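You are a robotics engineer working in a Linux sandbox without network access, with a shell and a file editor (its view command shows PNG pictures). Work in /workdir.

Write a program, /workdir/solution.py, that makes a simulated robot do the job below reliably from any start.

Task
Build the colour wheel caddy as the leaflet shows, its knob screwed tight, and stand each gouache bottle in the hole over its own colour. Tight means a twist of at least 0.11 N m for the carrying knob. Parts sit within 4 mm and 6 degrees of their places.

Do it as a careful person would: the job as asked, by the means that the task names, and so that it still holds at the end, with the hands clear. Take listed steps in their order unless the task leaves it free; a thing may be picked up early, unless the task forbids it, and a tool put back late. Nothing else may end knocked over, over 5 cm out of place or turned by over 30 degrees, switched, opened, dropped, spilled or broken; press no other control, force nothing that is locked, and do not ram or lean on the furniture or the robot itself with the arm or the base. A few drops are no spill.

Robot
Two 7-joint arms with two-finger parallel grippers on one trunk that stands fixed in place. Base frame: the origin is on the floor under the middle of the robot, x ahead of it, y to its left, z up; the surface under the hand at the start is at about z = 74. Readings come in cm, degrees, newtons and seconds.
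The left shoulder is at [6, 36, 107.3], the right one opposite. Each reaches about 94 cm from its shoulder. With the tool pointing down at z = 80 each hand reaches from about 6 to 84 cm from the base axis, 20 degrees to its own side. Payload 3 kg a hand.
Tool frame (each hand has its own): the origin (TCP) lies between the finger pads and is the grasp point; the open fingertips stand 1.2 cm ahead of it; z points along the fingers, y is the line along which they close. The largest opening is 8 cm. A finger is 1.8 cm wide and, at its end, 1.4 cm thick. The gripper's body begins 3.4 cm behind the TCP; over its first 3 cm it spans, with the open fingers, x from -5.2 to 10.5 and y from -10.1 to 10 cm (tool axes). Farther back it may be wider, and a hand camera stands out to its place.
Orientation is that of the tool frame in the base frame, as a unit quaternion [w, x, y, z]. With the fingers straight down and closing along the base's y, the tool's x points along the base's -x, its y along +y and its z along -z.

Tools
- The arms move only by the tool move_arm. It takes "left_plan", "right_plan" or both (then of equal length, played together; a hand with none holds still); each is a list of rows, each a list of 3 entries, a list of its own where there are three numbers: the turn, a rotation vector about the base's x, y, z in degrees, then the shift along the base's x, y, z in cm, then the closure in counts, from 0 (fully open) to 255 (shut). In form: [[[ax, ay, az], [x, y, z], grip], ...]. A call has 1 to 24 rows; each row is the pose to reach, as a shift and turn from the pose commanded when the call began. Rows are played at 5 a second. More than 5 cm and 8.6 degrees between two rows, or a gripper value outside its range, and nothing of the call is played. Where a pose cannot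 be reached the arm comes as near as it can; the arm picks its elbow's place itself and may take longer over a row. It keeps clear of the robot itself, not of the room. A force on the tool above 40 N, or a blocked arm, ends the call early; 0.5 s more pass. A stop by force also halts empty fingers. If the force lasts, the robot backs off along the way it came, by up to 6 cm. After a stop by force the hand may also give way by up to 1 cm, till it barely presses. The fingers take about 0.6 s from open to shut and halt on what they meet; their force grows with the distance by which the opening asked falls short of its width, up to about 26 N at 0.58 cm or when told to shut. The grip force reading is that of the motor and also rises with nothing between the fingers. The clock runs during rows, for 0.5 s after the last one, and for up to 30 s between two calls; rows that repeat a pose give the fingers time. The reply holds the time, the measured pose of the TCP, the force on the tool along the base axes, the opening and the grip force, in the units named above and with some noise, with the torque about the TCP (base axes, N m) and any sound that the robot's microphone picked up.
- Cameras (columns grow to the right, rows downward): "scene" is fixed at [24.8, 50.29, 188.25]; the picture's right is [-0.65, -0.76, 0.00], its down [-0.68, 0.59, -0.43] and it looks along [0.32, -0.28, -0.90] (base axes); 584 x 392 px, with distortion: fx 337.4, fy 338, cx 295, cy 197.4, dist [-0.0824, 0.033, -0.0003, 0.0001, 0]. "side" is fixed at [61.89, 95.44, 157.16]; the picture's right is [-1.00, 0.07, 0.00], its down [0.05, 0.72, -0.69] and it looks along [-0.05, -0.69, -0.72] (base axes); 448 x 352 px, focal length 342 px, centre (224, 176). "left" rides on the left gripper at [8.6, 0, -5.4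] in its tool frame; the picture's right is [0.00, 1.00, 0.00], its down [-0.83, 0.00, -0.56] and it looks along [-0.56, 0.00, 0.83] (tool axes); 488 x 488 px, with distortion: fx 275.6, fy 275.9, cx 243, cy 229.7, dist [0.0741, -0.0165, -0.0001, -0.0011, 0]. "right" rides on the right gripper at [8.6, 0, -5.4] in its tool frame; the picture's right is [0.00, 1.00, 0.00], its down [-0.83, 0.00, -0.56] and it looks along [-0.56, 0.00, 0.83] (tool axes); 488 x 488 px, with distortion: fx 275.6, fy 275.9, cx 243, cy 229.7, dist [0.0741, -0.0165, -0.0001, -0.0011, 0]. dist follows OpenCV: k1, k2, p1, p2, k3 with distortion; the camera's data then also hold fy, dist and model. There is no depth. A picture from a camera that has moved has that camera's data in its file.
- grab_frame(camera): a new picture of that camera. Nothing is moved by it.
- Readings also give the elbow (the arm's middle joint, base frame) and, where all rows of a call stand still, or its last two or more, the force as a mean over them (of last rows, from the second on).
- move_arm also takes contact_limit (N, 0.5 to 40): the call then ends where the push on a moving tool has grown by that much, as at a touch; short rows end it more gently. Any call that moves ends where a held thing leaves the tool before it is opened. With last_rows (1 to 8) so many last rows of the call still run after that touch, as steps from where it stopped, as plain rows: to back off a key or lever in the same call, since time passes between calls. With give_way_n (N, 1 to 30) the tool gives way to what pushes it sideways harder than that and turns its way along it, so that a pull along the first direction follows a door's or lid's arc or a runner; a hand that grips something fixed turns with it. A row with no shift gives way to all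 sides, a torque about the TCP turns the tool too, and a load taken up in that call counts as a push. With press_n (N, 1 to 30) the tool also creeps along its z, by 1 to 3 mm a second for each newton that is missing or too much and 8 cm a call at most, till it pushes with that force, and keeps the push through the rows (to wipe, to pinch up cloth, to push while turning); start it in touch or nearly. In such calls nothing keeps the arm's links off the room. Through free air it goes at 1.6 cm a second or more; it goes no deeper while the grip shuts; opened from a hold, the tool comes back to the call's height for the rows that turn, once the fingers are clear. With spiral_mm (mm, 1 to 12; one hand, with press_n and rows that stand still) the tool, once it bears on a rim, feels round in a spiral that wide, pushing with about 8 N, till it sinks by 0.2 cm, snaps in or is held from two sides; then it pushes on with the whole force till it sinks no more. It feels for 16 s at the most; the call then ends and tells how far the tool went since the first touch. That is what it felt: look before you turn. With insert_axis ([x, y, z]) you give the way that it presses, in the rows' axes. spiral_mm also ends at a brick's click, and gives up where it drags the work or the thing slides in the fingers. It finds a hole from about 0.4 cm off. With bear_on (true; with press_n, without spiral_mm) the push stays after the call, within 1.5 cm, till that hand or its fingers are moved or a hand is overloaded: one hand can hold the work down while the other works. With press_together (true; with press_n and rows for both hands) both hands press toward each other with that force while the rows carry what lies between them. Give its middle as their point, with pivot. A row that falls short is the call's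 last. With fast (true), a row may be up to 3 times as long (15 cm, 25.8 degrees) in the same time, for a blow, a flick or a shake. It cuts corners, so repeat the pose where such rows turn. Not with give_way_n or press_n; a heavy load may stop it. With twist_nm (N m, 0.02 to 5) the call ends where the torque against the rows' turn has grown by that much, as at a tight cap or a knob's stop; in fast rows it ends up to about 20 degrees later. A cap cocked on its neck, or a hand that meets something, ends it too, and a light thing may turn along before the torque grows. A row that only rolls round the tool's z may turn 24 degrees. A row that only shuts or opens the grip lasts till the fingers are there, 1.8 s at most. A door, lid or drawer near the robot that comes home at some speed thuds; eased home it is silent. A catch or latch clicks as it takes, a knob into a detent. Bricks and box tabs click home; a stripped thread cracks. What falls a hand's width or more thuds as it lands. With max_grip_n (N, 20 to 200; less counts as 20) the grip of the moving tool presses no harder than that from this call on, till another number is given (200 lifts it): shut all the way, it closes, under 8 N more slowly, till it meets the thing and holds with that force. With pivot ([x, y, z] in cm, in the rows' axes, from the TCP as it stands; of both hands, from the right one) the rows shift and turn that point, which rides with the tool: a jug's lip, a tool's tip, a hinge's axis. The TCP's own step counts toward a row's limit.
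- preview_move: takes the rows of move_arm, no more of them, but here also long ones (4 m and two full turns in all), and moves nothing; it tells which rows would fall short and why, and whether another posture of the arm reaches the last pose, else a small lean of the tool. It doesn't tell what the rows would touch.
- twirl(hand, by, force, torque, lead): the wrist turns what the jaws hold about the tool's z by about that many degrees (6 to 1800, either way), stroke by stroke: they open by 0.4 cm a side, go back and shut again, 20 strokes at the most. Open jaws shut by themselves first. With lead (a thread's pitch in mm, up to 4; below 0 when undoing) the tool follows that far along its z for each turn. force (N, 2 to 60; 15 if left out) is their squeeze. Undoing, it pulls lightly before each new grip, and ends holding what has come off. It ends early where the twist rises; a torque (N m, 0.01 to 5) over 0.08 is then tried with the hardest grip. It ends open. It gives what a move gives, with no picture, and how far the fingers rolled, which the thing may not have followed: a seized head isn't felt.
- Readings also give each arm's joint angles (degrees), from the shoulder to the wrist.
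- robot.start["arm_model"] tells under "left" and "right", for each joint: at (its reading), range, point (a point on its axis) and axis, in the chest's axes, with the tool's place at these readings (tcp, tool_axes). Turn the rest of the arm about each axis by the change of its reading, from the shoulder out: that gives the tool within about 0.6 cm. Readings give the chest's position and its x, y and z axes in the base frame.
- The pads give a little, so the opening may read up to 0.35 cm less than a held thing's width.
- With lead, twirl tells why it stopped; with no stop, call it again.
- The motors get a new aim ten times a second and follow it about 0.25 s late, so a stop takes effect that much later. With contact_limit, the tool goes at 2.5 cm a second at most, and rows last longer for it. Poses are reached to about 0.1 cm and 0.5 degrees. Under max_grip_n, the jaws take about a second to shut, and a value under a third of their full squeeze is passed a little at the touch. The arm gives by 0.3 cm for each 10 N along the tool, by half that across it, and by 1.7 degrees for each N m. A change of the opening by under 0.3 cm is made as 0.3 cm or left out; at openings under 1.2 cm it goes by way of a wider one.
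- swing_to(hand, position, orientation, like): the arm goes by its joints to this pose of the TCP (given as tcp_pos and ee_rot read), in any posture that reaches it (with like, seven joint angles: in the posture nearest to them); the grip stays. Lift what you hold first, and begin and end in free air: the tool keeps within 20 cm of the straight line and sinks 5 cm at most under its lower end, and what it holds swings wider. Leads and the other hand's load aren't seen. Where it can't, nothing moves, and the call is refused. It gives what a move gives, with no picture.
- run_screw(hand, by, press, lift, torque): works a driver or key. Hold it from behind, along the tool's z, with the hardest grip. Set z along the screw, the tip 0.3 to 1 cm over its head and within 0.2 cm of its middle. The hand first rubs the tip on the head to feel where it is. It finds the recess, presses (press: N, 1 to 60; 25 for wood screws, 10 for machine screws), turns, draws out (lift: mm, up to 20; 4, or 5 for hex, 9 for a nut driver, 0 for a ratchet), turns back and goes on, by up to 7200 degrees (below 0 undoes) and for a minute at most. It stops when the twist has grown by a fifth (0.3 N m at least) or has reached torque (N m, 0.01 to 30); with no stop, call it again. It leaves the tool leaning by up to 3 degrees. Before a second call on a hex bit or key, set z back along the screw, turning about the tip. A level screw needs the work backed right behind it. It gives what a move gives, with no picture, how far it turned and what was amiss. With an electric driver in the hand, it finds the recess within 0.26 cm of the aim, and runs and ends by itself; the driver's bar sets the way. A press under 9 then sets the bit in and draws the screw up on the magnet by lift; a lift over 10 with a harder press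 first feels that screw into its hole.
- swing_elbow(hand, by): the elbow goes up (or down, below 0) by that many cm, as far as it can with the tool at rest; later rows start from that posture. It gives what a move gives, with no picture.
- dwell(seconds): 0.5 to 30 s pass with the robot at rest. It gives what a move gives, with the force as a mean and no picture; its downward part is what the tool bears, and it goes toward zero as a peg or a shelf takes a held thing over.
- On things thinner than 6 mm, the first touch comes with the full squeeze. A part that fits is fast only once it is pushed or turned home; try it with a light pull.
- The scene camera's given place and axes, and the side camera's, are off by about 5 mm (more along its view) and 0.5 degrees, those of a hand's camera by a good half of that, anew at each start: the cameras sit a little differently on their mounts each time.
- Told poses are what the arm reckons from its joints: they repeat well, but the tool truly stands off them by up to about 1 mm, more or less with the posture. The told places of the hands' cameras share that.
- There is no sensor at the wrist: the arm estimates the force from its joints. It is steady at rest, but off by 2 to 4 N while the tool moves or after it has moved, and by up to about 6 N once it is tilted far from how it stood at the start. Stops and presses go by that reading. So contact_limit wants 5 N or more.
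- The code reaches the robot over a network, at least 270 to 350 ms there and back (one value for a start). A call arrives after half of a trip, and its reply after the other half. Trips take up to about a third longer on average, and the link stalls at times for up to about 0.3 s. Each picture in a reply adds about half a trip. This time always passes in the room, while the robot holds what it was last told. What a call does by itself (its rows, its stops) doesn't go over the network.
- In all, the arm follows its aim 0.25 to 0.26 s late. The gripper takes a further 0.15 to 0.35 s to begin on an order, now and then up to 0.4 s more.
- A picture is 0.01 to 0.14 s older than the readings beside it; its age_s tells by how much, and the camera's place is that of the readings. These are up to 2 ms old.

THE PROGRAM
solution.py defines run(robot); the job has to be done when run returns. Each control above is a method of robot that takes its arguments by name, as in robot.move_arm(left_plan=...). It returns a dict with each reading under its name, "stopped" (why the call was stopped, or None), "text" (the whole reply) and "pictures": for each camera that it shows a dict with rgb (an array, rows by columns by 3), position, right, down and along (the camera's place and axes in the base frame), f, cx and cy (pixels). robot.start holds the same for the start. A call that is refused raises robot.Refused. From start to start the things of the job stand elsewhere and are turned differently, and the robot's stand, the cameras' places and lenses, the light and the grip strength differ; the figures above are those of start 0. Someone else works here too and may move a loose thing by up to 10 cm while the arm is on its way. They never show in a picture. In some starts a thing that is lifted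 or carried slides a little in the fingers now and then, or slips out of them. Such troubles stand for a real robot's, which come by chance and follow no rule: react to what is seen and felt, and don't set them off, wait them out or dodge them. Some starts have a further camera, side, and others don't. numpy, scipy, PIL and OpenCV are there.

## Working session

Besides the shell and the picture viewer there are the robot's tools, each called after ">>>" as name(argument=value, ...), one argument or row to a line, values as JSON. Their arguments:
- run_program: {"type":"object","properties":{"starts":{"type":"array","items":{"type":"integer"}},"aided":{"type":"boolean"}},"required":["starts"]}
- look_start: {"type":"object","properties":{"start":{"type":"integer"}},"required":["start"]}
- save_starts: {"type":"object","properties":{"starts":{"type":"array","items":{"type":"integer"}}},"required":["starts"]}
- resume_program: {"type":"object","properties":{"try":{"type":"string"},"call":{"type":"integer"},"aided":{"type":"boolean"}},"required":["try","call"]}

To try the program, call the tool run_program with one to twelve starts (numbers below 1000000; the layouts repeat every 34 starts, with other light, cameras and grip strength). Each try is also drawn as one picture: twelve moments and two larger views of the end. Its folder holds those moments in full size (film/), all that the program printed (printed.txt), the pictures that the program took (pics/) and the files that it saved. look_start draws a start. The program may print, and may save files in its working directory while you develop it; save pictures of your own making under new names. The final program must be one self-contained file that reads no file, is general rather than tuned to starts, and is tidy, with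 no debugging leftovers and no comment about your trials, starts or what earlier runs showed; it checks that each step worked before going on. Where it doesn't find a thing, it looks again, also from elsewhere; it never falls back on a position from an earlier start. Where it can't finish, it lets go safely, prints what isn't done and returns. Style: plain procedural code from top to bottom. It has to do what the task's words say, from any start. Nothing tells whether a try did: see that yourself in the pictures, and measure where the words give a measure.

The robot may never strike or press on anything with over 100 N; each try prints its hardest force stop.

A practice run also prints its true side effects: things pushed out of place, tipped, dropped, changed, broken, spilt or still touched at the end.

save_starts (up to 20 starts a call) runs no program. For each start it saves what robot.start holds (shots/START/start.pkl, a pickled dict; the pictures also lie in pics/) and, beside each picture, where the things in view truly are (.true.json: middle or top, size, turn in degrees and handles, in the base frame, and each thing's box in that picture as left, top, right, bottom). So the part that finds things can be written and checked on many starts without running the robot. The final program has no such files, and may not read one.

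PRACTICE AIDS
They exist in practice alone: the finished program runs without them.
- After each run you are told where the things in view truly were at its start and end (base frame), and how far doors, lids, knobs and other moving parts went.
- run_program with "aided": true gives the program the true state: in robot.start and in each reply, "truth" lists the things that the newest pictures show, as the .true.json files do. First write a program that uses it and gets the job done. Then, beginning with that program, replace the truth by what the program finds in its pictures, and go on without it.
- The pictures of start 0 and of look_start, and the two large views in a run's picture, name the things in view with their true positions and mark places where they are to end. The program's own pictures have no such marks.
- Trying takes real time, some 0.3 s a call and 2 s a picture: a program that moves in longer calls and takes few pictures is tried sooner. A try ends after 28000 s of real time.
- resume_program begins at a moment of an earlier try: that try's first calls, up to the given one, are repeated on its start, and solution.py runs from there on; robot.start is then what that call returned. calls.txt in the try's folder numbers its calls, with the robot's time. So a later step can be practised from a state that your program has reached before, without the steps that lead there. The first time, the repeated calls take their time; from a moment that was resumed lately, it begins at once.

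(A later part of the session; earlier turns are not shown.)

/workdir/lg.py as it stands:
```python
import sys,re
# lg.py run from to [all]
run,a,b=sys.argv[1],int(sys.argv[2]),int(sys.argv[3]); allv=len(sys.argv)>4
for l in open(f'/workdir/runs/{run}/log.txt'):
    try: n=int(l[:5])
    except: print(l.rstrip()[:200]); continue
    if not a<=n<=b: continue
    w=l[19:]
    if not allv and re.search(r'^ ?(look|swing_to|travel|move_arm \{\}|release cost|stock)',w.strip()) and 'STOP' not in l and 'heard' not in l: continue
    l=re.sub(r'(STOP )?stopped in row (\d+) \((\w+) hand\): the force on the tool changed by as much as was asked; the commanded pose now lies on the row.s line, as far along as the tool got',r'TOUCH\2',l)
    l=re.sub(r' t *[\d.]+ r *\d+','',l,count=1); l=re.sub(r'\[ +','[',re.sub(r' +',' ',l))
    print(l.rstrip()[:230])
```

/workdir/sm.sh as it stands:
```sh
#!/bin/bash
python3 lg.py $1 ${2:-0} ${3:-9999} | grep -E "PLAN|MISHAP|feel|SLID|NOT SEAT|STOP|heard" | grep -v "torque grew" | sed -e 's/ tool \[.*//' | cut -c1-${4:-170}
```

```bash
cd /workdir && cat src/a_head.py src/g_run.py
```

```text
"""Build the colour wheel caddy and stand each gouache bottle over its own colour.

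Lengths are in cm and angles in degrees. A thing is a dict with its kind, its
origin "c" and its axes "R" (z runs along its own upright axis).
"""
from functools import partial
from itertools import product

import cv2
import numpy as np
from scipy.optimize import least_squares, linear_sum_assignment
from scipy.spatial.transform import Rotation

UP = np.array([0.0, 0.0, 1.0])
HANDS = ("left", "right")
SIDE = {"left": 1, "right": -1}
TOOL_DOWN = np.diag([-1.0, 1.0, -1.0])
STRAIGHT_ELBOW, LINK_RADIUS, RELEASE_SLACK, SNUG, ROLLING_WIDTH = 38, 6.2, 0.9, 0.5, 1.8
CAMERA_AT = np.array([8.6, 0.0, -5.4])
CAMERA_AXES = np.array([[0, 1, 0], [-0.8281, 0, -0.5607], [-0.5607, 0, 0.8281]])

# The paints' hues, in the order of the base's sectors (anticlockwise from above), and the leaflet's steps.
HUE = {"red": 6, "orange": 23, "yellow": 47, "green": 113, "teal": 184, "blue": 230, "purple": 266, "pink": 332}
PILLARS = ("pillar 1", "pillar 2", "pillar 3", "pillar 4")
STEPS = (PILLARS, ("plate",), ("knob",), ("green", "yellow", "orange", "red"), ("pink", "purple", "blue", "teal"))
SLOTS = sum(STEPS, ())
ROD_GRIP, KNOB_GRIP, KNOB_TWIST, EASY_REACH, AWKWARD, MISHAP_LIMIT = 6.5, 5.2, 0.3, 73.5, 11, 30
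MISHAP_LIMIT = 9  #D

# Nominal sizes; one common scale is measured on the base.
BASE_APOTHEM, PLATE_APOTHEM = 10.5, 9.1
BOTTLE_RING, PIN_RING, PLATE_HOLE = 6.774, 3.39, 1.67
BASE_THICK, PLATE_THICK, BOARD_THICK = 2.2, 0.6, 0.6
POCKET_DEPTH, PEG, PILLAR_BODY, BOSS = 0.87, 0.8, 4.0, 1.6
BOARD_HALF, DESK_HEIGHT, DESK_FRONT = (17.0, 40.0), 74.0, 42.0
LEAFLET_HALF, LEAFLET_TALL, LEAFLET_LEAN = 21.0, 29.7, 22.5
HOLDERS_AT, HOLDERS_HALF = np.array([-12.35, 26.2, 0]), np.array([1.7, 9.9, 1.25])
# Each kind as a stack of cylinders (from, to, radius) along its z, and the rims (z, radius) that show.
STACK = {"pillar": [(0, 0.8, 0.36), (0.8, 4.8, 0.75), (4.8, 5.6, 0.36)],
         "bottle": [(0, 7.2, 1.58), (7.2, 10.0, 1.27)],
         "knob": [(0, 3.95, 1.07), (3.95, 6.15, 1.72), (6.15, 6.5, 1.3)],
         "plate": [(-0.6, 0, 9.5), (0, 1.6, 1.59)],
         "base": [(-2.2, 0, 11.0), (0, 7.4, 0.36)],
         "board": [], "leaflet": []}
RIMS = {"pillar": [(0, 0.3), (0.8, 0.75), (4.8, 0.75), (5.6, 0.3)],
        "bottle": [(0.05, 1.58), (1.1, 1.58), (4.25, 1.58), (7.6, 1.27), (10.0, 1.27), (10.0, 0.89)],
        "knob": [(0, 1.07), (6.5, 1.3)]}

# The part of the desk that is searched, as a grid.
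CELL = 0.2
GRID = np.stack(np.meshgrid(np.arange(22, 112, CELL), np.arange(-78, 76, CELL), [0.0], indexing="ij"), -1)[:, :, 0]

state = {}


# ---------------------------------------------------------------- geometry

def norm(v):
    return np.linalg.norm(v, axis=-1)


def unit(v):
    v = np.asarray(v, float)
    return v / np.maximum(norm(v), 1e-9)[..., None]


def flat(v):
    return np.asarray(v, float) * [1, 1, 0]


def polar(radius, angle):
    a = np.radians(angle)
    return np.stack([radius * np.cos(a), radius * np.sin(a), 0 * (radius * a)], -1)


def heading(v):
    return np.degrees(np.arctan2(v[..., 1], v[..., 0]))


def wrap(angle, period=360):
    return (angle + period / 2) % period - period / 2


def turn(vector):
    return Rotation.from_rotvec(np.radians(vector)).as_matrix()


def turn_vector(R):
    return np.degrees(Rotation.from_matrix(R).as_rotvec())


def angle_between(a, b):
    return np.degrees(np.arccos(np.clip((unit(a) * unit(b)).sum(-1), -1, 1)))


def turn_onto(a, b):
    """The shortest turn that takes direction a to direction b."""
    return turn(unit(np.cross(a, b)) * angle_between(a, b))


def tool_axes(yaw, pitch=0):
    """Fingers down; a positive pitch points them toward the hand camera's side."""
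    return turn([0, 0, yaw]) @ turn([0, pitch, 0]) @ TOOL_DOWN


def make(kind, c, R=None, **more):
    return dict(kind=kind, c=np.array(c, float), R=np.eye(3) if R is None else R, **more)


def point_on(thing, local):
    return thing["c"] + state["scale"] * np.asarray(local, float) @ thing["R"].T


def placed(P, R, points):
    return P[:, None] + np.einsum("nij,kj->nki", R, points)


def in_tool(thing, P, R):
    return dict(thing, c=(thing["c"] - P) @ R, R=R.T @ thing["R"])


def in_room(thing, P, R):
    return dict(thing, c=P + R @ thing["c"], R=R @ thing["R"])


def length(kind):
    return STACK[kind][-1][1]


def middle(thing):
    return point_on(thing, [0, 0, length(thing["kind"]) / 2 if thing["kind"] in RIMS else 0])


def lying(kind, centre, yaw, rise=0):
    R = turn([0, 0, yaw]) @ turn([0, 90 - rise, 0])
    return make(kind, centre - state["scale"] * length(kind) / 2 * R[:, 2], R)


def tilt(thing):
    return angle_between(thing["R"][:, 2], UP)


def cylinders(thing):
    """A thing as cylinders (foot, axis, height, radius, middles of the holes that one can see through)."""
    s, kind = state["scale"], thing["kind"]
    holes = point_on(thing, polar(BOTTLE_RING, np.arange(8) * 45.0)) if kind == "plate" else ()
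    return [(point_on(thing, [0, 0, a]), thing["R"][:, 2], (b - a) * s, r * s, holes if a < 0 else ()) for a, b, r in STACK[kind]]


def solids_of(things, but=None):
    return [c for t in things if t is not but for c in cylinders(t)]


def cylinder_distance(points, foot, axis, height, radius):
    p = points - foot
    a = p @ axis
    out = np.sqrt(np.maximum((p * p).sum(-1) - a * a, 0)) - radius
    a = np.abs(a - height / 2) - height / 2
    return np.hypot(np.maximum(a, 0), np.maximum(out, 0)) + np.minimum(np.maximum(a, out), 0)


def box_distance(points, centre, R, half):
    d = np.abs((points - centre) @ R) - half
    return norm(np.maximum(d, 0)) + np.minimum(d.max(-1), 0)


def hidden(points, eye, solids, slack):
    """Which points lie behind one of the cylinders, each shrunk by the slack."""
    out = np.zeros(len(points), bool)
    ray = eye - points
    for foot, axis, height, radius, holes in solids:
        p = points - foot
        a, da = p @ axis, ray @ axis + 1e-9
        t1, t2 = (slack - a) / da, (height - slack - a) / da
        lo, hi = np.maximum(np.minimum(t1, t2), 0), np.minimum(np.maximum(t1, t2), 1)
        p, d = p - a[:, None] * axis, ray - da[:, None] * axis
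        t = np.clip(-(p * d).sum(1) / ((d * d).sum(1) + 1e-9), lo, hi)
        behind = (lo < hi) & (norm(p + t[:, None] * d) < radius - slack)
        for hole in holes:
            gaps = [norm(np.cross(points + t[:, None] * ray - hole, axis)) for t in (lo, hi)]
            behind &= np.maximum(*gaps) > PLATE_HOLE * state["scale"] - 0.1
        out |= behind
    return out



# ---------------------------------------------------------------- the job

def inspect(thing):
    """Look closely at a thing that lies or is in doubt; false if it is not there."""
    views = look_at(middle(thing), 3, height=22)
    dump("inspect", (views, thing))  #D
    if views and not (follow(thing, views) and (thing["kind"] != "pillar" or thing["score"] > 0.45)):
        if thing["kind"] == "pillar":
            state["no pillar"].append(middle(thing))
        forget(thing)
        take_stock(views)
        return False
    for other in state["loose"]:
        if other is not thing and norm(middle(other) - middle(thing)) < 12 and len(in_sight(other, views)) > 1:
            follow(other, views)
    if thing["kind"] == "bottle":
        beside = on_grid(state["cloth"], point_on(thing, 7 * UP) + polar(3.5, np.arange(8) * 45.0)).max() > state["desk"] + 1
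        thing["covered"] = beside or mean_likeness(side_colours(thing, views, others(thing), 5.5, 7), thing["paint"]) < 0.6
    thing["inspected"] = True
    return True


def blockers(thing, planner):
    """The fewest things that have to go before a planner finds a plan for a thing; pillars come out again for what lies between them."""
    free = PILLARS * bool(on_base(thing) and "plate" not in state["built"])
    near = [t for t in others(thing) if t["kind"] in RIMS and ("slot" not in t or t["slot"] in free) and norm(middle(t) - middle(thing)) < 32]
    near.sort(key=lambda t: ("slot" not in t, -norm(middle(t) - middle(thing))))
    if not planner(thing, near):
        return []
    for other in list(near):
        fewer = [t for t in near if t is not other]
        if fewer and planner(thing, fewer):
            near = fewer
    return near


def cut_off():
    """The bottles that the filled caddy would make much harder to reach."""
    def ease(thing, things):
        return min(hold_costs(hand, levelled(thing), holds_on(thing), things, 8).min() for hand in HANDS)

    filled = [state["base"]] + [seat(slot) for slot in SLOTS]
    near = [t for t in loose("bottle") if not t.get("moves") and norm(t["c"] - state["base"]["c"]) < 35]
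    return [t for t in near if ease(t, filled) > ease(t, caddy()) + 2.5]


def choices(*groups):
    """Things with a planner to try on each: the wanted ones, those in their way, rolling, and last the awkward grips."""
    for wanted in groups:
        easy = [(thing, partial(plan_for, slots=slots, limit=AWKWARD)) for thing, slots in wanted]
        yield from easy
        for thing, planner in easy:
            for other in blockers(thing, planner):
                yield other, partial(plan_for, limit=AWKWARD)
        yield from ((thing, rolling_plan) for thing, _ in wanted if thing.get("rolls", 0) < 2)
        for thing, slots in wanted:
            for planner in (partial(plan_for, slots=slots), rolling_plan):
                yield thing, planner
                for other in blockers(thing, planner):
                    yield other, plan_for
                    yield from ((t, plan_for) for t in blockers(other, plan_for))
                    yield other, rolling_plan


def advance(slots):
    """Make one move, or take one look, that brings one of the slots nearer to being filled."""
    kind = kind_of(slots[0])
    things = sorted(loose(kind), key=lambda t: (
        len(t.get("tried", ())) // 2, not on_base(t), not t.get("moves"), not is_upright(t), t["score"] < 0.6))
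    wanted = [(t, [t["paint"]] if kind == "bottle" else slots) for t in things if kind != "bottle" or t["paint"] in slots]
    early = cut_off() if kind == "knob" else stray_plates() or [t for t in things if kind == "pillar" and on_base(t)]
    for thing, planner in choices([(t, slots * (t["kind"] == "pillar" and len(early) == 1)) for t in early], wanted):
        if not thing.get("inspected") and (tilt(thing) > 8 or thing["score"] < 0.6) and not inspect(thing):
            return
        plan = planner(thing)
        if plan:
            return carry_out(thing, plan) if "goal" in plan else roll_aside(thing, plan)
    for thing, _ in wanted:
        apart = norm(flat(middle(thing) - state["base"]["c"]))
        if not (thing.get("cramped") or on_base(thing)) and apart < 26:
            return thing.update(cramped=15 if apart < 14 else apart + 9)
    for thing in loose(kind) * (kind == "pillar"):
        state["no pillar"].append(middle(thing))
        forget(thing)
    if not lacking(kind):
        raise RuntimeError(f"there is no way to bring the {kind} to its place")
    search()


def carry_out(thing, plan):
    hand, goal = plan["hand"], plan["goal"]
    note("PLAN", thing["kind"], thing.get("paint"), middle(thing), "tilt %.0f" % tilt(thing), hand, plan["hold"], "cost %.1f" % plan["cost"], goal.get("slot"), goal["c"], tilt(goal).round())  #D
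    if "slot" in thing:
        state["built"].remove(thing.pop("slot"))
        state["loose"].append(thing)
    state["doubt"] = middle(thing)
    take(thing, plan)
    state["doubt"], state["fallen"] = None, None
    lift(hand)
    check_hold(hand)
    if "slot" in goal:
        put_in(hand, goal["slot"])
    else:
        set_down(hand, goal)


def recover():
    """After a mishap: free the hand, then see anew how the caddy and the things around the mishap are."""
    hand = max(HANDS, key=lambda h: norm(pose(h)[0] - park_place(h)))
    if state["held"]:
        put_aside(hand)
    place = pose(hand)[0] if state["doubt"] is None else state["doubt"]
    state["held"], state["doubt"] = None, None
    views = look_at(flat(place) + state["desk"] * UP, 4, height=31)
    find_lacking(views, [])
    views += check_caddy()
    take_stock(views, dropped=True)
    dump("recover", views)  #D


def build():
    """Work through the leaflet's steps, going back to any part that turns out not to sit."""
    mishaps, ready, troubled, checked = 0, False, False, 0
    ready = bool(RESUME)  #D
    for _ in range(140):
        if checkpoint(state["built"][-1:]):  #D
            return  #D
        done = next((k for k, step in enumerate(STEPS) if not set(step) <= set(state["built"])), len(STEPS))
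        try:
            if not ready:
                set_up()
                ready = True
            elif troubled:
                recover()
                troubled = False
            elif done > 2 and not state["tight"]:
                tighten()
            elif done in (0, 3, 4) and state["carries"] < 4 and norm(easier_place() - state["base"]["c"]) > 1.5:
                carry_caddy(easier_place())
            elif done == len(STEPS) and norm(state.get("caddy home", state["base"]["c"]) - state["base"]["c"]) > 3.2:
                carry_caddy(state["caddy home"])
            elif done in (1, len(STEPS)) and checked != done:
                check_caddy()
                checked = done
            elif done == len(STEPS):
                return
            else:
                checked = 0 if stray_plates() else min(checked, done)
                advance([slot for slot in STEPS[done] if slot not in state["built"]])
        except (RuntimeError, state["robot"].Refused) as mishap:
            note("MISHAP", mishap, "at call", DBG["n"], loud=1)  #D
            print("Mishap:", mishap)  #F
            mishaps, troubled = mishaps + (1 if ready else 8), ready
        if mishaps > MISHAP_LIMIT or state["surveys"] > 8:
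            return


def finish():
    """Let go of anything that is still held, and take both hands clear."""
    for hand in sorted(HANDS, key=lambda h: -norm(pose(h)[0] - park_place(h))):
        try:
            if state["held"] and state["held"]["hand"] == hand:
                lower_and_let_go(hand)
            park(hand)
        except (RuntimeError, state["robot"].Refused) as mishap:
            print("Mishap:", mishap)


def run(robot):
    state.update(robot=robot, reading=robot.start, held=None, fallen=None, doubt=None, built=[], tight=False, surveys=0, carries=0,
                 cloth=np.zeros(GRID.shape[:2], np.float32), grip={h: 0 for h in HANDS})
    state["no pillar"] = []
    state["tints"] = {}  #D
    if resume(robot):  #D
        return build(), finish(), report()  #D
    state.update(arms=robot.start["arm_model"], chest=np.array(robot.start["chest position"]))
    build()
    finish()
    missing = [slot for slot in SLOTS if slot not in state["built"]]
    missing += ["the knob's tightening"] * (not state["tight"])
    print("Not done: " + ", ".join(missing) if missing else "The caddy is built and filled.")
    report()  #D
```

```bash
cd /workdir && cat src/f_handle.py
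```

```text
# ---------------------------------------------------------------- choosing a grip

def is_upright(thing):
    return tilt(thing) < 28


def grip_width(kind, height):
    radius = [r for a, b, r in STACK[kind] if a <= height][-1]
    return 2 * radius * state["scale"]


def grips(thing):
    """Ways to hold a thing, as (height on its axis, lean of the tool, how far the TCP stays back, slack)."""
    kind = thing["kind"]
    if kind == "plate":
        return [(1.25 + abs(lean) / 70, lean, 0, 1.6) for lean in (0, 8, -8, 15, -15)]
    if kind == "knob" and is_upright(thing):
        return [(KNOB_GRIP, 0, 0, slack) for slack in (1.8, 0.9)]
    if is_upright(thing):
        heights = {"pillar": (4.2, 4.5), "bottle": (9.0, 9.55)}[kind]
        leans = (0, 10, -10, 20, -20, 30, -30, 42, -42) + (52, -52, 62, -62) * (kind == "bottle")
        return [(h, lean, 0, slack) for h in heights for lean in leans for slack in (1.8, 0.9)]
    if kind == "pillar":
        return [(h, side * lean, polar(1, lean) @ [0.9, 1.08, 0] + 0.22 - 0.75 * state["scale"], slack)
                for h in (2.8, 4.1, 4.6) for side in (1, -1) for slack in (2.0, 0.9) for lean in (44, 48, 55, 65, 69, 75, 90)]
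    heights = (2.4, 5.1) if kind == "knob" else (1.3, 2.6) if thing.get("covered") else (1.3, 2.6, 5.9, 8.8)
    return [(h, side * lean, back, slack) for h in heights for side in (1, -1) for lean in (40, 52, 68, 75, 90, 105, 120, 132, 160)
            for back, slack in ((0.1, 2.0), (0.1, 0.9), (0.48, 2.0), (0.48, 0.9), (0.48, SNUG), (0.66, SNUG))]


def holds_on(thing):
    """Pairs of a grip and a spin about the thing's axis."""
    spins = np.arange(0, 360, 15) if abs(tilt(thing) - 90) > 20 else np.add.outer([0, 180], [0, 7, -7, 13, -13, 20, -20, 30, -30]).ravel()
    return [(grip, spin) for grip in grips(thing) for spin in spins]


def tool_poses(thing, holds):
    height, lean, back, _ = np.array([grip for grip, _ in holds], float).T
    spin, none = np.array([spin for _, spin in holds], float), np.zeros(len(holds))
    R = turn(np.c_[none, none, spin]) @ turn(np.c_[none, lean, none]) @ TOOL_DOWN
    P = state["scale"] * height[:, None] * UP - back[:, None] * unit(flat(R[:, :, 2]))
    return thing["c"] + P @ thing["R"].T, thing["R"] @ R


def hold_costs(hand, thing, holds, things, rise=0):
    P, R = tool_poses(thing, holds)
    widths = np.array([grip_width(thing["kind"], grip[0]) + grip[3] for grip, _ in holds])
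    cost = np.full(len(holds), np.inf)
    sensible = (R[:, 2, 2] < -0.2) & (np.abs(R[:, 2, 1]) < 0.55)
    for width in np.unique(widths[sensible]):
        k = sensible & (widths == width)
        cost[k] = pose_costs(hand, P[k], R[k], width, things, rise)
    for place, axes in thing.get("tried", ()):
        cost += 4 * np.exp(-(norm(P - middle(thing) - place) / 2) ** 2 - ((R - axes) ** 2).sum((1, 2)) / 0.2)
    blind = on_grid(state["cloth"], placed(P, R, np.outer([0.5, 0.8, 1.1], CAMERA_AT))).max(1) > state["desk"] + 1.5
    return cost + 6 * np.abs(R[:, 2, 1]) + (2 if is_upright(thing) else 6) * blind


def levelled(thing):
    """The same lying thing with its own y level."""
    axis = thing["R"][:, 2]
    if thing["kind"] == "plate" or abs(axis[2]) > 0.99:
        return thing
    return dict(thing, R=turn([0, 0, heading(axis)]) @ turn([0, tilt(thing), 0]))


def end_for_end(thing):
    return dict(thing, c=point_on(thing, [0, 0, length(thing["kind"])]), R=thing["R"] @ turn([0, 180, 0]))


def grip_cost(kind, grip, upright):
    height, lean, back, slack = grip
    off_middle = abs(height - 0.55 * length(kind)) * abs(np.sin(np.radians(lean)))
    slant = 0.02 * abs(lean) if upright else 0.01 * abs(abs(lean) - 90)
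    shallow = 0.5 * back + 3 * (back > 0.6 and kind != "pillar") + 0.5 * (height > length(kind) - 0.5)
    return 0.25 * off_middle + slant + shallow + 0.8 * (slack < 1) + 0.8 * (slack == SNUG)


def choose_grip(thing, goals, ignored, limit):
    """The best hand and hold that can both take a thing and bring it to one of the goals, or None."""
    rest = others(thing, *ignored)
    strays = solids_of([t for t in rest if "slot" not in t and t["kind"] != "base"])
    goals = [goal for goal in goals if solid_distance(rim_points(goal), strays).min() > 0]
    period = 90 if thing["kind"] == "plate" else 15
    holds, best = holds_on(thing), None
    senses = [thing, end_for_end(thing)] if thing["kind"] == "pillar" and not is_upright(thing) else [thing]
    for hand, sense in [(h, levelled(s)) for h in HANDS for s in senses]:
        if norm(flat(thing["c"] - shoulder(hand))) > 100:
            continue
        taking = hold_costs(hand, sense, holds, rest, 8) + [grip_cost(thing["kind"], grip, is_upright(thing)) for grip, _ in holds]
        options = {}
        for k in np.argsort(taking)[:np.isfinite(taking).sum()]:
            options.setdefault((holds[k][0][:3], holds[k][1] % period if period == 90 else 0), k)
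        for goal in goals if options else []:
            leaving = [((*grip, RELEASE_SLACK), spin + more) for grip, spin in options for more in range(0, 360, period)]
            placing = hold_costs(hand, goal, leaving, rest, 14 if "slot" in goal else 8).reshape(len(options), -1).min(1)
            total = taking[list(options.values())] + placing + 0.4 * (norm(pose(hand)[0] - park_place(hand)) < 2)
            if total.min() < (best["cost"] if best else limit):
                best = dict(cost=total.min(), hand=hand, hold=holds[list(options.values())[total.argmin()]], sense=sense, goal=goal)
    return best


def free_spots(thing):
    """Level places near the robot where a hand can set a thing down and take it again."""
    wider = 5.5 * (thing["kind"] == "plate")
    points = np.array([[x, y, 0.0] for x in np.arange(38, 57 + 3 * wider, 2) for y in np.arange(-30, 31 + 4 * wider, 2)])
    around = points[:, None] + np.r_[polar(6 + 0.8 * wider, np.arange(12) * 30.0), [[0, 0, 0]]]
    points[:, 2] = ground(points)
    level = (desk_floor(around) == points[:, 2:]).all(1) & (holder_distance(points) > 3 + 1.4 * wider)
    level &= on_grid(state["cloth"], around).max(1) < state["desk"] + 0.5
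    room = np.min([cylinder_distance(points + UP, *solid[:4]) for solid in solids_of(others(thing))], axis=0) - wider
    merit = np.where(level, np.minimum(room, 12.5) - 0.08 * norm(points[:, :2] - [46, 0]), -9)
    merit[norm(flat(points - middle(thing))) < 3] -= 3
    spots = []
    for k in np.argsort(-merit):
        if len(spots) < 3 and room[k] > 5.5 and merit[k] > 0 and all(norm(points[k] - s) > 9 for s in spots):
            spots.append(points[k])
    return spots


def stood_at(kind, spot):
    return make(kind, spot - state["scale"] * STACK[kind][0][0] * UP)


def laid_at(kind, spot, yaw, dip=0):
    """A thing that lies at a spot or, with its top end dipped, is about to."""
    thing = lying(kind, spot, yaw, 9 * (kind == "knob") - dip)
    return dict(thing, c=thing["c"] + (spot[2] - rim_points(thing)[:, 2].min()) * UP)


def plan_for(thing, ignored=(), slots=(), limit=np.inf):
    """The next move for a thing: into one of the slots if it can go there, else to stand or lie in the open."""
    kind, moves, upright = thing["kind"], thing.get("moves", 0), is_upright(thing)
    plans = [choose_grip(thing, [seat(slot) for slot in slots], ignored, limit)] if slots and (upright or kind == "plate") else []

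    def cheapest():
        return min((p for p in plans if p), key=lambda p: p["cost"], default=None)

    def consider(goals, detour):
        if not cheapest() or cheapest()["cost"] > detour + 1.5:
            plan = choose_grip(thing, goals, ignored, limit)
            plans.append(plan and dict(plan, cost=plan["cost"] + detour))

    spots = free_spots(thing) if moves < 6 else []
    consider([stood_at(kind, spot) for spot in spots], 4 + 4 * moves * upright)
    if kind != "plate" and not upright:
        consider([laid_at(kind, spot, yaw, 25 * (tilt(thing) > 135)) for spot in spots[:1] for yaw in (0, 180)], 8 + 4 * moves)
    return cheapest()


# ---------------------------------------------------------------- taking and carrying

def check_surroundings(thing, views):
    """Follow the loose things next to one that is about to be taken."""
    for other in list(state["loose"]):
        old = middle(other)
        if other is not thing and not other.get("faint") and norm(old - middle(thing)) < 20 and in_sight(other, views):
            if not follow(other, views) or norm(middle(other) - old) > 1:
                other["faint"], state["doubt"] = True, old
                raise RuntimeError(f"a {other['kind']} nearby may have moved")


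def take(thing, plan):
    hand, hold = plan["hand"], plan["hold"]
    thing.update(c=plan["sense"]["c"], R=plan["sense"]["R"])
    width = grip_width(thing["kind"], hold[0][0])
    by_cloth = on_grid(state["cloth"], point_on(thing, hold[0][0] * UP) + polar(4.5, np.arange(12) * 30.0)).max() > state["desk"] + 0.1
    wide = width + (SNUG if by_cloth and not is_upright(thing) else hold[0][3])
    points, room = hand_points(wide)

    def aim(above=0.0):
        P, R = (a[0] for a in tool_poses(thing, [hold]))
        tips, way = P + points[room < 0.2] @ R.T, UP - R[2, 1] * R[:, 1]
        return P + (above + max((support(tips) + 0.2 - tips[:, 2]).max(), 0)) * way / way[2], R

    def sight(slack):
        views.append(look(hand))
        gone = refine(thing, views[-1:], others(thing), slack)["score"] < 0.4 * thing["score"] * (len(views) > 1)
        there = not gone and follow(thing, views, slack) or len(views) > 1 and thing.get("covered")
        if not there or norm(aim()[0] - planned) > 1.2:
            raise RuntimeError(f"the {thing['kind']} is not where it was")

    (planned, R), views = aim(), []
    thing["tried"] = [*thing.get("tried", ()), (planned - middle(thing), R)]
    over = max(rim_points(thing)[:, 2].max() + 2.2 - planned[2], 2.5)
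    make_way_for(hand)
    widen(hand)
    travel(hand, aim(over)[0] + 6 * UP, R)
    sight(0.8)
    check_surroundings(thing, views)
    state["grip"][hand] = int(255 * (1 - wide / 8))
    free_move(hand, *aim(over), 1.6)
    sight(0.4)
    stopped = move(hand, *aim(), step=0.6, ease=2, contact_limit=9)
    if pose(hand)[0][2] - aim()[0][2] > 0.45:
        move(hand, *aim(over))
        raise RuntimeError(f"the fingers met something by the {thing['kind']} ({stopped})")
    views.append(look(hand))
    again = refine(thing, views, others(thing), 0.25)
    note("at grip", middle(again) - middle(thing), "%.2f" % again["score"], truth_error(again), "tcp err", pose(hand)[0] - aim()[0])  #D
    thing.update(laid_flat(again if again["score"] > 0.35 else thing))
    shut(hand)
    if not -0.45 < opening(hand) - width < 0.35:
        set_opening(hand, max(wide, opening(hand) + RELEASE_SLACK))
        move(hand, *aim(over))
        raise RuntimeError(f"the grip on the {thing['kind']} missed")
    held = in_tool(thing, views[-1]["P"], views[-1]["R"])
    square = turn_onto(held["R"][:, 2], held["R"][:, 2] * [1, 0, 1])
    gripped = point_on(held, hold[0][0] * UP)
    state["held"] = dict(held, c=gripped * [1, 0, 1] + square @ (held["c"] - gripped), R=square @ held["R"], width=opening(hand),
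                         hand=hand, tried=[], asides=0, home=make(thing["kind"], thing["c"], thing["R"]))
    forget(thing)
    view = look(hand)
    state["as seen"] = fit_in_hand(fit_in_hand(state["held"], view), view), view


def lift(hand):
    """Raise what was taken; a lying bottle is first drawn out from under the cloth."""
    P, R = pose(hand)
    thing = in_room(state["held"], P, R)
    under = on_grid(state["cloth"], point_on(thing, np.arange(3, 11)[:, None] * UP)).max() > state["desk"] + 1.5
    if thing["kind"] == "bottle" and not is_upright(thing) and under:
        points = np.r_[hand_points(opening(hand))[0], rim_points(state["held"])]
        ways = [P + 1.2 * UP + np.linspace(0, 1, 9)[:, None] * (rise * UP - far * unit(flat(thing["R"][:, 2])))
                for far, rise in ((8, 1), (8, 4), (6, 1), (6, 4), (4, 1), (4, 4), (2, 3))]
        for way in ways:
            if solid_distance(placed(way, np.tile(R, (9, 1, 1)), points), solids_of([t for t in all_things() if tilt(t) < 60])).min() > 0.6:
                free_move(hand, way[0], R, 0.6)
                free_move(hand, way[-1], R, 1)
                break
    free_move(hand, pose(hand)[0] + 2 * UP, R, 1)
    free_move(hand, pose(hand)[0] + 4 * UP, R, 2)


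def fit_in_hand(seed, view, slack=1.0, reaches=(8, 5, 3, 2, 2)):
    return fit(seed, [dict(view, P=np.zeros(3), R=np.eye(3))], slack * np.array([0.25, 0.15, 0.25]), slack * np.array([1, 3, 1]), reaches)


def sameness(thing, view, old_view):
    """How alike two pictures are within the outline of a thing in the hand, up to 1."""
    mask = np.zeros(view["image"].shape[:2], np.uint8)
    for a, b, r in STACK[thing["kind"]][thing["kind"] == "plate":]:
        rims = point_on(thing, np.concatenate([circle([0, 0, z], r, 16)[0] for z in (a, b)]))
        cv2.fillConvexPoly(mask, cv2.convexHull(project(view, view["P"] + rims @ view["R"].T).astype(np.int32)), 1)
    mask = cv2.erode(mask * (open_part(view) > 0), np.ones((9, 9))) > 0
    shades = [np.log(10 + v["image"]) for v in (view, old_view)]
    new, old = ((cv2.GaussianBlur(s, (0, 0), 1.2) - cv2.GaussianBlur(s, (0, 0), 2.4))[mask].ravel() for s in shades)
    return new @ old / (norm(new) * norm(old) + 1e-9)


def skin(thing, view):
    """The colours of points all over a thing in the hand, and which of them show."""
    stack, thing = STACK[thing["kind"]][thing["kind"] == "plate":], in_room(thing, view["P"], view["R"])
    rings = [(z, r) for a, b, r in stack for z in np.arange(a + 0.1, b, 0.2)]
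    rings += [(z, share * r) for a, b, r in stack for z in (a, b) for share in (0.3, 0.5, 0.7, 0.85)]
    local = np.concatenate([circle([0, 0, z], r, 24)[0] for z, r in rings])
    points, eye = point_on(thing, local), (camera(view)[0] - thing["c"]) @ thing["R"] / state["scale"]
    return np.log(10 + sample(view["image"], project(view, points))), faces(thing["kind"], local, eye) & sees(view, points)


def skin_match(old, new):
    """At about how many points two skins show the same colour."""
    change = (new[0] - old[0])[new[1] & old[1]]
    return np.exp(-4 * norm(change - np.median(change, axis=0)) ** 2).sum() if len(change) else 0.0


def check_hold(hand):
    """Take a picture, and follow the held thing if it has slid in the fingers since the last one."""
    held, (before, old_view), view = state["held"], state["as seen"], look(hand)

    def change(found):
        return norm(rim_points(found) - rim_points(before)).max()

    def gain(found):
        return fit_in_hand(found, view, 0.01, [2])["score"] - fit_in_hand(found, old_view, 0.01, [2])["score"]

    def match(found):
        return skin_match(skin(before, old_view), skin(found, view))

    def better(found, slides, sides, swings):
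        axis = before["R"][:, 2]
        fits = [fit_in_hand(dict(before, c=R @ (before["c"] + slide * axis + side * np.cross(axis, [0, 1, 0])), R=R @ before["R"]), view)
< truncated lines 284-321 >
...  P = goal["c"] - R @ held["c"]
    cost = pose_costs(hand, P + 0.1 * UP, R, held["width"] + RELEASE_SLACK - 0.1, all_things(), 14 if "slot" in goal else 8)
    return cost + 6 * np.abs(R[:, 2, 1]), P, R


def choose_release(hand, goal):
    cost, P, R = release_costs(hand, goal)
    if not np.isfinite(cost.min()):
        raise RuntimeError(f"no way to set the {goal['kind']} down as it is held")
    note("release cost %.2f" % cost.min())  #D
    return P[cost.argmin()], R[cost.argmin()]


def let_go(hand, rise):
    state["held"] = None
    set_opening(hand, opening(hand) + 0.1 + RELEASE_SLACK)
    free_move(hand, pose(hand)[0] + 2.5 * UP, None, 0.9)
    free_move(hand, pose(hand)[0] + (rise - 2.5) * UP)


def press_down(hand, P, R):
    """Lower the tool toward a pose and a little past it, until what it holds bears on something."""
    for _ in range(5):
        before = pose(hand)[0][2]
        target = flat(P) + max(P[2] - 0.7, before - 2.6) * UP
        move(hand, target, R, 0.11, contact_limit=6)
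        if before - pose(hand)[0][2] < 0.08:
            break
    return pose(hand)[0][2] - P[2]


def set_down(hand, goal):
    """Stand or lay the held thing on the desk."""
    P, R = choose_release(hand, goal)
    travel(hand, P + 5 * UP, R)
    for height in (3, 0.7):
        check_hold(hand)
        P, R = tool_for(hand, goal, R)
        move(hand, P + height * UP, R, 0.4, contact_limit=7)
    press_down(hand, P, R)
    note("touch down", pose(hand)[0] - P)  #D
    held = state["held"]
    thing = dict(held, c=goal["c"], R=goal["R"], moves=held.get("moves", 0) + 1, covered=False, faint=False, cramped=False, inspected=False)
    state["loose"].append(thing)
    let_go(hand, 7)
    follow(thing, [look(hand)], 0.8)


def rolling_poses(thing, way):
    """Tool poses that set the fingers' sides behind a lying thing, and how far under its top they reach."""
    centre = point_on(thing, {"pillar": 2.8, "bottle": 3.4, "knob": 3.6}[thing["kind"]] * UP)
    behind, pitch, spin = (a.ravel() for a in np.meshgrid(np.arange(0, 3.3, 0.4), np.arange(-50, 51, 10), [0, 180]))
    R = np.array([tool_axes(heading(way) + s, p) for p, s in zip(pitch, spin)])
    P = centre - behind[:, None] * way + 6 * UP
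    points, room = hand_points(ROLLING_WIDTH)
    for _ in range(70):
        tips = placed(P - 0.1 * UP, R, points[room < 0.2])
        P[:, 2] -= 0.1 * (np.minimum(solid_distance(tips, solids_of([thing])), tips[..., 2] - support(tips) - 0.3).min(1) > 0.1)
    return P, R, rim_points(thing)[:, 2].max() - tips[..., 2].min(1)


def rolling_plan(thing, ignored=()):
    """A way to roll a lying thing toward free room or toward the robot, or None."""
    if thing["kind"] == "plate" or not 60 < tilt(thing) < 120 or thing.get("rolls", 0) > 7:
        return None
    thing.update(levelled(thing))
    rest, best = others(thing, *ignored), dict(cost=np.inf)
    axis = point_on(thing, np.linspace(0, length(thing["kind"]), 5)[:, None] * UP)
    for way in (thing["R"][:, 1], -thing["R"][:, 1]):
        path = axis + np.arange(9)[:, None, None] * way
        gaps = np.minimum(solid_distance(path, solids_of(rest)), 0.6 * leaflet_distance(path)).min(1)
        steps = ground(path[:, :, None] + np.outer([-3.4, 3.4], way)).max((1, 2)) > ground(path).max(1)
        reach = np.min([norm(flat(path[:, 2] - shoulder(h))) for h in HANDS], axis=0)
        cloth = np.maximum(on_grid(state["cloth"], path[:, :, None] + np.outer([-4.2, 4.2], way)) - state["desk"], 0).max(2).min(1)
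        merit = 2 * np.minimum(gaps, 4.5) - np.maximum(reach - 80, 0) - 3 * steps - 0.5 * cloth ** 2 - 0.1 * np.arange(9)
        merit[np.minimum.accumulate(gaps) < min(gaps[0], 2) - 0.1] = -np.inf
        P, R, bite = rolling_poses(thing, way)
        for hand, far in product(HANDS, {merit.argmax(), merit[:4].argmax(), merit[:2].argmax()} - {0}):
            shifts = np.where(bite > 0.8, far + 0.3, min(2 * far, 4))[:, None] * way
            cost = sum(pose_costs(hand, P + k * shifts, R, ROLLING_WIDTH, rest, 5) for k in (0, 0.5, 1)) / 3 - 4 * np.minimum(bite, 1.6) - merit[far]
            cost[bite < -0.35] = np.inf
            if cost.min() < best["cost"]:
                best = dict(cost=cost.min(), hand=hand, P=P[cost.argmin()], R=R[cost.argmin()], shift=shifts[cost.argmin()], bite=bite[cost.argmin()])
    return best if np.isfinite(best["cost"]) else None


def roll_aside(thing, plan):
    note("PLAN roll aside", thing["kind"], thing.get("paint"), middle(thing), {k: v for k, v in plan.items() if k != "R"}, plan["R"][:, 2])  #D
    hand, P, R, on_top = plan["hand"], plan["P"], plan["R"], plan["bite"] < 0.8
    make_way_for(hand)
    travel(hand, P + 4 * UP, R)
    set_opening(hand, ROLLING_WIDTH)
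    move(hand, P + UP, R, 0.5, contact_limit=6)
    move(hand, P - 0.6 * on_top * UP, R, 0.1, contact_limit=6)
    if on_top:
        move(hand, pose(hand)[0] - 0.3 * UP, R, 0.1)
    climb = max(ground(middle(thing) + plan["shift"]) - ground(middle(thing)), 0)
    for target in pose(hand)[0] + np.outer([0.5, 1], plan["shift"]) + 0.6 * climb * UP:
        if move(hand, target, R, 0.15, contact_limit=27 if climb else 18):
            break
    free_move(hand, pose(hand)[0] + 5 * UP, R, 1)
    thing.update(c=thing["c"] + flat(pose(hand)[0] - P) / (1 + on_top), inspected=False, rolls=thing.get("rolls", 0) + 1)


def put_aside(hand):
    """Get the held thing safely onto the desk, in a plainer way each time that fails."""
    held = state["held"]
    held["asides"] += 1
    spots = free_spots(in_room(held, *pose(hand)))
    on_desk = abs(held["home"]["c"][2] - state["desk"]) < 1.5
    goals = [held["home"]] * bool(tilt(held["home"]) < 5 and on_desk) + [stood_at(held["kind"], spot) for spot in spots]
    goals += [laid_at(held["kind"], spot, yaw) for spot in spots for yaw in (0, 180) if held["kind"] != "plate"]
    for goal in goals[held["asides"] - 1:] * (held["asides"] < 3):
        if np.isfinite(release_costs(hand, goal)[0].min()):
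            return set_down(hand, goal)
    P, R = pose(hand)
    for spot in spots[:held["asides"] < 4]:
        thing = in_room(held, P, R)
        travel(hand, P + spot - flat(middle(thing)) + (9 - rim_points(thing)[:, 2].min()) * UP, R)
    lower_and_let_go(hand)


def lower_and_let_go(hand):
    move(hand, flat(pose(hand)[0]) + state["desk"] * UP, step=0.4, contact_limit=6)
    let_go(hand, 7)


# ---------------------------------------------------------------- fitting the parts

def aim_for(hand, slot, R):
    """The tool pose that seats the held part, measured anew in one picture."""
    view = check_hold(hand)
    if not measure_caddy([view], [in_room(state["held"], view["P"], view["R"])]):
        raise RuntimeError("the caddy is not where it was")
    goal = seat(slot)
    if slot in HUE:
        hole = point_on(state["plate"], polar(BOTTLE_RING, 45 * list(HUE).index(slot)))
        goal["c"] = goal["c"] + 0.5 * flat(hole - goal["c"])
    return tool_for(hand, goal, R)


def feel_in(hand, P, R, depth, doubt):
    """Lower the held part to a tool pose; where it meets a rim, try the likeliest place that is still untried."""
    places = 0.1 * patch(-3, 3.1, -3, 3.1)
    odds = 1 / (1 + (norm(places) / doubt) ** 2) ** 2
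    target = P
    for _ in range(9):
        short = press_down(hand, target, R)
        note("feel", target - P, "at", pose(hand)[0] - P, "tool", flat(pose(hand)[0] - P) @ unit(np.c_[np.cross(R[:, 1], UP), R[:, 1]].T).T, state["reading"][hand + "_wrist_force"])  #D
        if short < depth:
            return True
        odds *= ramp(norm(places - flat(pose(hand)[0] - P)), 0.2 * doubt, 0.9 * doubt) + 0.05
        odds *= 0.4 + 0.6 * ramp(norm(places - flat(target - P)), 0, 0.08)
        target = P + places[odds.argmax()]
        for height in (0.6, 0.3):
            move(hand, target + (short + height) * UP, R, 0.3)
    return False


def roll(hand, angle, step, **options):
    """Turn the tool clockwise on the spot; tells how far it went."""
    count, before = int(np.ceil(abs(angle) / step)), heading(pose(hand)[1][:, 0])
    rows = [[[0, 0, -angle * k / count], [0, 0, 0], state["grip"][hand]] for k in range(1, count + 1)]
    stopped = rows and command("move_arm", **{hand + "_plan": rows}, **options)["stopped"]
    return (before - heading(pose(hand)[1][:, 0]) + 20) % 360 - 20 if stopped else angle


def wrist_room(hand, way):
    """How far the wrist can still turn clockwise (1) or back (-1), in whole facets of the knob."""
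    model = state["arms"][hand]
    way *= np.sign(np.dot(model["axis"][6], model["tool_axes"][2]))
    room = way * (model["range"][6][int(way > 0)] - state["reading"][hand + "_joint angles"][6])
    return np.clip(45 * ((room - 10) // 45), 0, 270)


def screw_stroke(hand):
    """Turn the gripped knob on, pressing so that the base cannot turn along; true once it is tight, as two slow turns confirm."""
    stroke = wrist_room(hand, 1)
    turned = roll(hand, stroke, 11.25, press_n=10, twist_nm=KNOB_TWIST)
    tight = bool(turned < stroke - 18) and all(roll(hand, more, 2, press_n=14, twist_nm=KNOB_TWIST) < 0.8 * more for more in (20, 10))
    note("stroke", stroke, turned, tight, brief("knob", "base"))  #D
    state["screwing"] = hand, heading(pose(hand)[1][:, 1]) - heading(state["base"]["R"][:, 1])
    return tight


def grip_knob(wind_back):
    """Take the knob on the caddy by the same facets as before; tells with which hand."""
    hand, width = state["screwing"][0], grip_width("knob", KNOB_GRIP)

    def grip_pose():
        yaw = heading(state["base"]["R"][:, 0]) + state["screwing"][1]
        now = heading(pose(hand)[1][:, 1]) - 90
        return point_on(seat("knob"), (KNOB_GRIP + 0.2) * UP), tool_axes(now + wrap(yaw - now, 45))

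    make_way_for(hand)
    if norm(flat(pose(hand)[0] - grip_pose()[0])) > 1:
        travel(hand, grip_pose()[0] + 6 * UP, tool_axes(heading(state["base"]["c"] - shoulder(hand))))
    set_opening(hand, width + 1.3)
    roll(hand, -wrist_room(hand, -1) * wind_back, 22.5)
    if not measure_caddy([look(hand)]):
        raise RuntimeError("the caddy is not where it was")
    P, R = grip_pose()
    for rise in (0.3, 0):
        free_move(hand, P + rise * UP, R, 1)
    shut(hand)
    if opening(hand) < width - 0.8:
        state["built"].remove("knob")
        let_go(hand, 6)
        raise RuntimeError("the knob is not on the caddy")
    return hand


def tighten():
    """Screw the knob down stroke by stroke."""
    for _ in range(12):
        hand = grip_knob(True)
        state["tight"] = screw_stroke(hand)
        if state["tight"]:
            break
    let_go(hand, 6)
    if not state["tight"]:
        raise RuntimeError("the knob is not tight yet")


def grip_rod(shift):
    """Take the base by the top of its rod, in a way that also serves after a shift; tells with which hand."""
    R = np.array([tool_axes(yaw, pitch) for yaw in range(0, 360, 15) for pitch in (0, 15, -15)])
    P = np.tile(point_on(state["base"], ROD_GRIP * UP), (len(R), 1))
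    costs = {h: pose_costs(h, P, R, 2.4, all_things(), 7) + pose_costs(h, P + shift, R, 2.4, state["loose"], 7) for h in HANDS}
    hand = min(HANDS, key=lambda h: costs[h].min())
    if not np.isfinite(costs[hand].min()):
        raise RuntimeError("there is no way to take the base")
    R = R[costs[hand].argmin()]
    make_way_for(hand)
    travel(hand, P[0] + 6 * UP, R)
    set_opening(hand, 2.4)
    if not measure_caddy([look(hand)]):
        raise RuntimeError("the caddy is not where it was")
    for rise in (1.5, 0):
        move(hand, point_on(state["base"], (ROD_GRIP + rise) * UP), R, 0.6, contact_limit=9)
    shut(hand)
    if opening(hand) < 0.25:
        let_go(hand, 6)
        raise RuntimeError("the grip on the base's rod missed")
    return hand


def easier_place():
    """The nearest free place on the board where a hand gets at all of the caddy's holes and at what lies cramped beside it."""
    here, radius = state["base"]["c"], 11.4 * state["scale"]
    places = here + 5 * patch(-2, 2.1, -2, 2.1)
    ways = here + np.linspace(0.2, 1, 5)[:, None, None] * (places - here) - UP
    solids = solids_of([t for t in state["loose"] if not t.get("cramped")])
    free = solid_distance(ways[:, :, None] + polar(radius, np.arange(36) * 10.0), solids).min((0, 2)) > 1.2
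    free &= (np.ptp(ground(places[:, None] + polar(radius, np.arange(8) * 45.0)), axis=1) == 0) & (holder_distance(places) > radius + 0.5)
    too_far = np.min([norm(flat(places - shoulder(h))) for h in HANDS], axis=0) - EASY_REACH
    faults = [too_far + 1, 16 - leaflet_distance(places)] + [t["cramped"] - norm(flat(places - middle(t))) for t in state["loose"] if t.get("cramped")]
    cost = norm(places - here) + 3 * np.maximum(np.max(faults, axis=0), 0)
    return places[np.where(free | (norm(places - here) < 0.1), cost, np.inf).argmin()]


def carry_caddy(place):
    """Raise the caddy just off the board by its knob or rod, and set it down at a place nearby."""
    state["carries"] += 1
    hand = grip_knob(False) if state["tight"] else grip_rod(flat(place - state["base"]["c"]))
    state.setdefault("caddy home", state["base"]["c"])
    (P, R), shift = pose(hand), flat(place - state["base"]["c"])
    for target, step in ((P + 0.7 * UP, 0.25), (P + shift + 0.7 * UP, 0.6)):
        if move(hand, target, R, step):
            break
    move(hand, flat(pose(hand)[0]) + P[2] * UP, R, 0.15, contact_limit=20)
    state["base"] = dict(state["base"], c=state["base"]["c"] + flat(pose(hand)[0] - P))
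    note("carried", shift, pose(hand)[0] - P)  #D
    let_go(hand, 6)
    check_caddy()


def put_in(hand, slot):
    """Bring the held part over its place in the caddy, lower it home and let go while it bears there."""
    rim, depth = {"pillar": (PEG, 0.3), "plate": (length("base") - PILLAR_BODY, 0.3), "knob": (1.2, 0.92 * state["scale"]),
                  "bottle": (POCKET_DEPTH + PILLAR_BODY + PLATE_THICK, 0.3)}[kind_of(slot)]
    rim *= state["scale"]
    P, R = choose_release(hand, seat(slot))
    travel(hand, P + (rim + 4) * UP, R)
    for doubt in (0.1, 0.15):
        P, R = aim_for(hand, slot, R)
        for height in (2.2, 1.2):
            move(hand, P + (rim + height) * UP, R, 0.3 * height, contact_limit=8)
        P, R = aim_for(hand, slot, R)
        for height in (0.75, 0.4):
            move(hand, P + (rim + height) * UP, R, 0.25, contact_limit=8)
        if feel_in(hand, P, R, depth, doubt):
            break
        move(hand, flat(pose(hand)[0]) + (P[2] + rim + 3) * UP, R, 0.5)
    else:
        raise RuntimeError(f"the {kind_of(slot)} does not go in")
    if slot == "knob":
        screw_stroke(hand)
    state["built"].append(slot)
    let_go(hand, 6)
    views = [look(hand)]
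    free_move(hand, pose(hand)[0] + 6 * UP)
    views.append(look(hand))
    if not (measure_caddy(views) and check_seat(slot, views)):
        raise RuntimeError(f"the {kind_of(slot)} does not sit in its place")
```

```bash
cd /workdir && ./sm.sh 053_start236 0 9999 200 | head -70; ls runs/053_start236 | head -80 | tr '\n' ' '
```

```text
 80 PLAN pillar None [47.96 7.07 76.6 ] tilt 0 right ((4.5, -30, 0, 1.8), (75)) cost 1.1 pillar 3 [65.36 -1.38 75.79] 0.0
 92 hold pillar SLID 0.11 [0.05 -0.01 0.09] turn [0.24 0.32 -0.14] score 0.72/0.80 gain 0.34/-0.42 TRUE[spacer e[-0.02 -0.01 0.13] tilt 0.1/0]
 103 feel [0. 0. 0.] at [-0.01 -0.01 0.7 ]
 107 feel [0.06 0.04 0. ] at [0.03 0.02 0.74]
 111 feel [0.06 -0.06 0. ] at [0.03 -0.07 0.71]
 115 feel [-0.04 0.08 0. ] at [-0. 0.04 0.7 ]
 119 feel [-0.08 0. 0. ] at [-0.11 0.03 0.68]
 123 feel [-0.06 -0.08 0. ] at [-0.02 -0.15 0.69]
 127 feel [0.12 0. 0. ] at [0.05 -0.05 0.79]
 131 feel [0.04 0.12 0. ] at [0.01 0.1 0.82]
 135 feel [-0.08 -0.06 0. ] at [-0.05 -0.04 0.75]
 139 hold pillar SLID 0.12 [-0.05 0.01 -0.09] turn [-0.05 -1.15 0.03] score 0.63/0.72 gain 0.25/-0.34 TRUE[spacer e[-0.18 -0.17 0.71] tilt 0.3/9]
 145 feel [0. 0. 0.] at [-0.03 -0.08 1.47]
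 149 feel [0.04 0.04 0. ] at [0.05 0.02 1.48]
 153 feel [-0.08 0.04 0. ] at [-0.04 0.01 1.49]
 157 feel [0. 0.14 0. ] at [-0.03 0.14 1.47]
 161 feel [0.1 -0.1 0. ] at [0.07 -0.15 1.42]
 165 feel [-0.16 -0.04 0. ] at [-0.08 -0.06 1.37]
 169 feel [-0.16 0.06 0. ] at [-0.14 0.06 1.33]
 173 feel [0.16 -0.04 0. ] at [0.16 -0.04 1.26]
 177 feel [0.1 0.1 0. ] at [0.14 0.11 1.19]
 180 MISHAP the pillar does not go in at call 180
 208 PLAN pillar None [55.69 40.44 76.67] tilt 0 left ((4.5, -30, 0, 1.8), (330)) cost 1.7 pillar 2 [64.86 3.26 75.76] 0.0
 232 feel [0. 0. 0.] at [0.02 -0.03 -0.07]
 238 PLAN pillar None [58.19 20.06 77.19] tilt 0 left ((4.5, 30, 0, 1.8), (345)) cost 1.3 pillar 3 [65.26 -1.35 75.86] 0.0
 262 feel [0. 0. 0.] at [0.01 0.05 -0.01]
 268 PLAN pillar None [58.44 34.17 77.2 ] tilt 0 left ((4.5, 30, 0, 1.8), (0)) cost 1.5 pillar 1 [69.49 3.66 75.86] 0.0
 292 feel [0. 0. 0.] at [-0.03 -0.02 0.01]
 305 PLAN pillar None [48.44 8.37 74.56] tilt 90 right ((4.6, 69, (0.820156508986491), 2.0), (180)) cost 10.7 None [46. -10. 73.83] 0.0
 331 PLAN pillar None [46.05 -9.9 76.51] tilt 0 right ((4.5, 30, 0, 1.8), (30)) cost 1.5 pillar 4 [69.95 -0.97 75.87] 0.0
 356 feel [0. 0. 0.] at [-0.03 0.03 0.57]
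 360 feel [0.04 -0.04 0. ] at [0.05 -0.04 0.65]
 364 feel [-0.04 -0.06 0. ] at [-0.05 -0.08 0.65]
 365 move_arm {} r [69.98, -1.14, 81.61] F [1.0, 1.0, -0.5] w 0.0 STOP stopped in row 3 (right hand): the held thing left the tool; the commanded pose is now the measured one
 365 MISHAP the pillar has slipped out of the fingers at call 365
 387 PLAN pillar None [69.24 -0.36 78.76] tilt 22 right ((4.2, 42, 0, 0.9), (180)) cost 8.8 pillar 4 [69.92 -0.96 75.8 ] 0.0
 398 hold pillar SLID 0.13 [0.04 -0.04 -0.1 ] turn [0.15 -0.4 0.14] score 0.78/0.48 gain 0.44/-0.12 TRUE[spacer e[0.06 -0.07 -0.15] tilt 22.8/157]
 409 feel [0. 0. 0.] at [-0.01 0.05 -0.15]
 422 NOT SEATED pillar 2
 422 NOT SEATED pillar 3
 422 NOT SEATED pillar 1
 458 PLAN pillar None [56.59 14.49 75.16] tilt 90 left ((4.6, -48, (0.8941724510173009), 2.0), (0)) cost 20.1 None [41.27 0. 74.56] 90.0
 475 hold pillar SLID 0.20 [-0.07 -0.04 0.07] turn [0.07 -1.99 -0.08] score 0.77/0.76 gain 0.25/-0.26 TRUE[spacer e[0.14 -0.04 0. ] tilt 89.6/94]
 492 PLAN pillar None [43.94 0.05 74.56] tilt 90 left ((4.6, 75, (0.7654955267632052), 2.0), (180)) cost 12.8 None [44. 6. 73.83] 0.0
 517 PLAN pillar None [44.08 5.86 76.52] tilt 0 left ((4.5, 30, 0, 1.8), (315)) cost 1.3 pillar 2 [64.91 3.21 75.79] 0.0
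 542 feel [0. 0. 0.] at [-0.03 -0.01 -0.04]
c_0000.pkl c_0080.pkl c_0180.pkl c_0208.pkl c_0238.pkl c_0268.pkl c_0298.pkl c_0331.pkl c_0365.pkl c_0381.pkl c_0415.pkl c_0422.pkl c_0452.pkl c_0484.pkl c_0517.pkl c_0548.pkl c_0586.pkl c_0592.pkl c_0599.pkl c_0639.pkl c_0646.pkl c_0675.pkl c_0682.pkl c_0719.pkl c_0760.pkl c_0790.pkl c_0797.pkl c_0834.pkl calls.txt d_hold_0092.pkl d_hold_0139.pkl d_hold_0398.pkl d_hold_0475.pkl d_inspect_0305.pkl d_inspect_0387.pkl d_inspect_0458.pkl d_inspect_0492.pkl d_inspect_0592.pkl d_inspect_0599.pkl d_inspect_0646.pkl d_inspect_0682.pkl d_inspect_0797.pkl d_recover_0208.pkl d_recover_0381.pkl d_survey_0080.pkl d_unseated_0422.pkl film film.png log.txt pics printed.txt solution.py 
```

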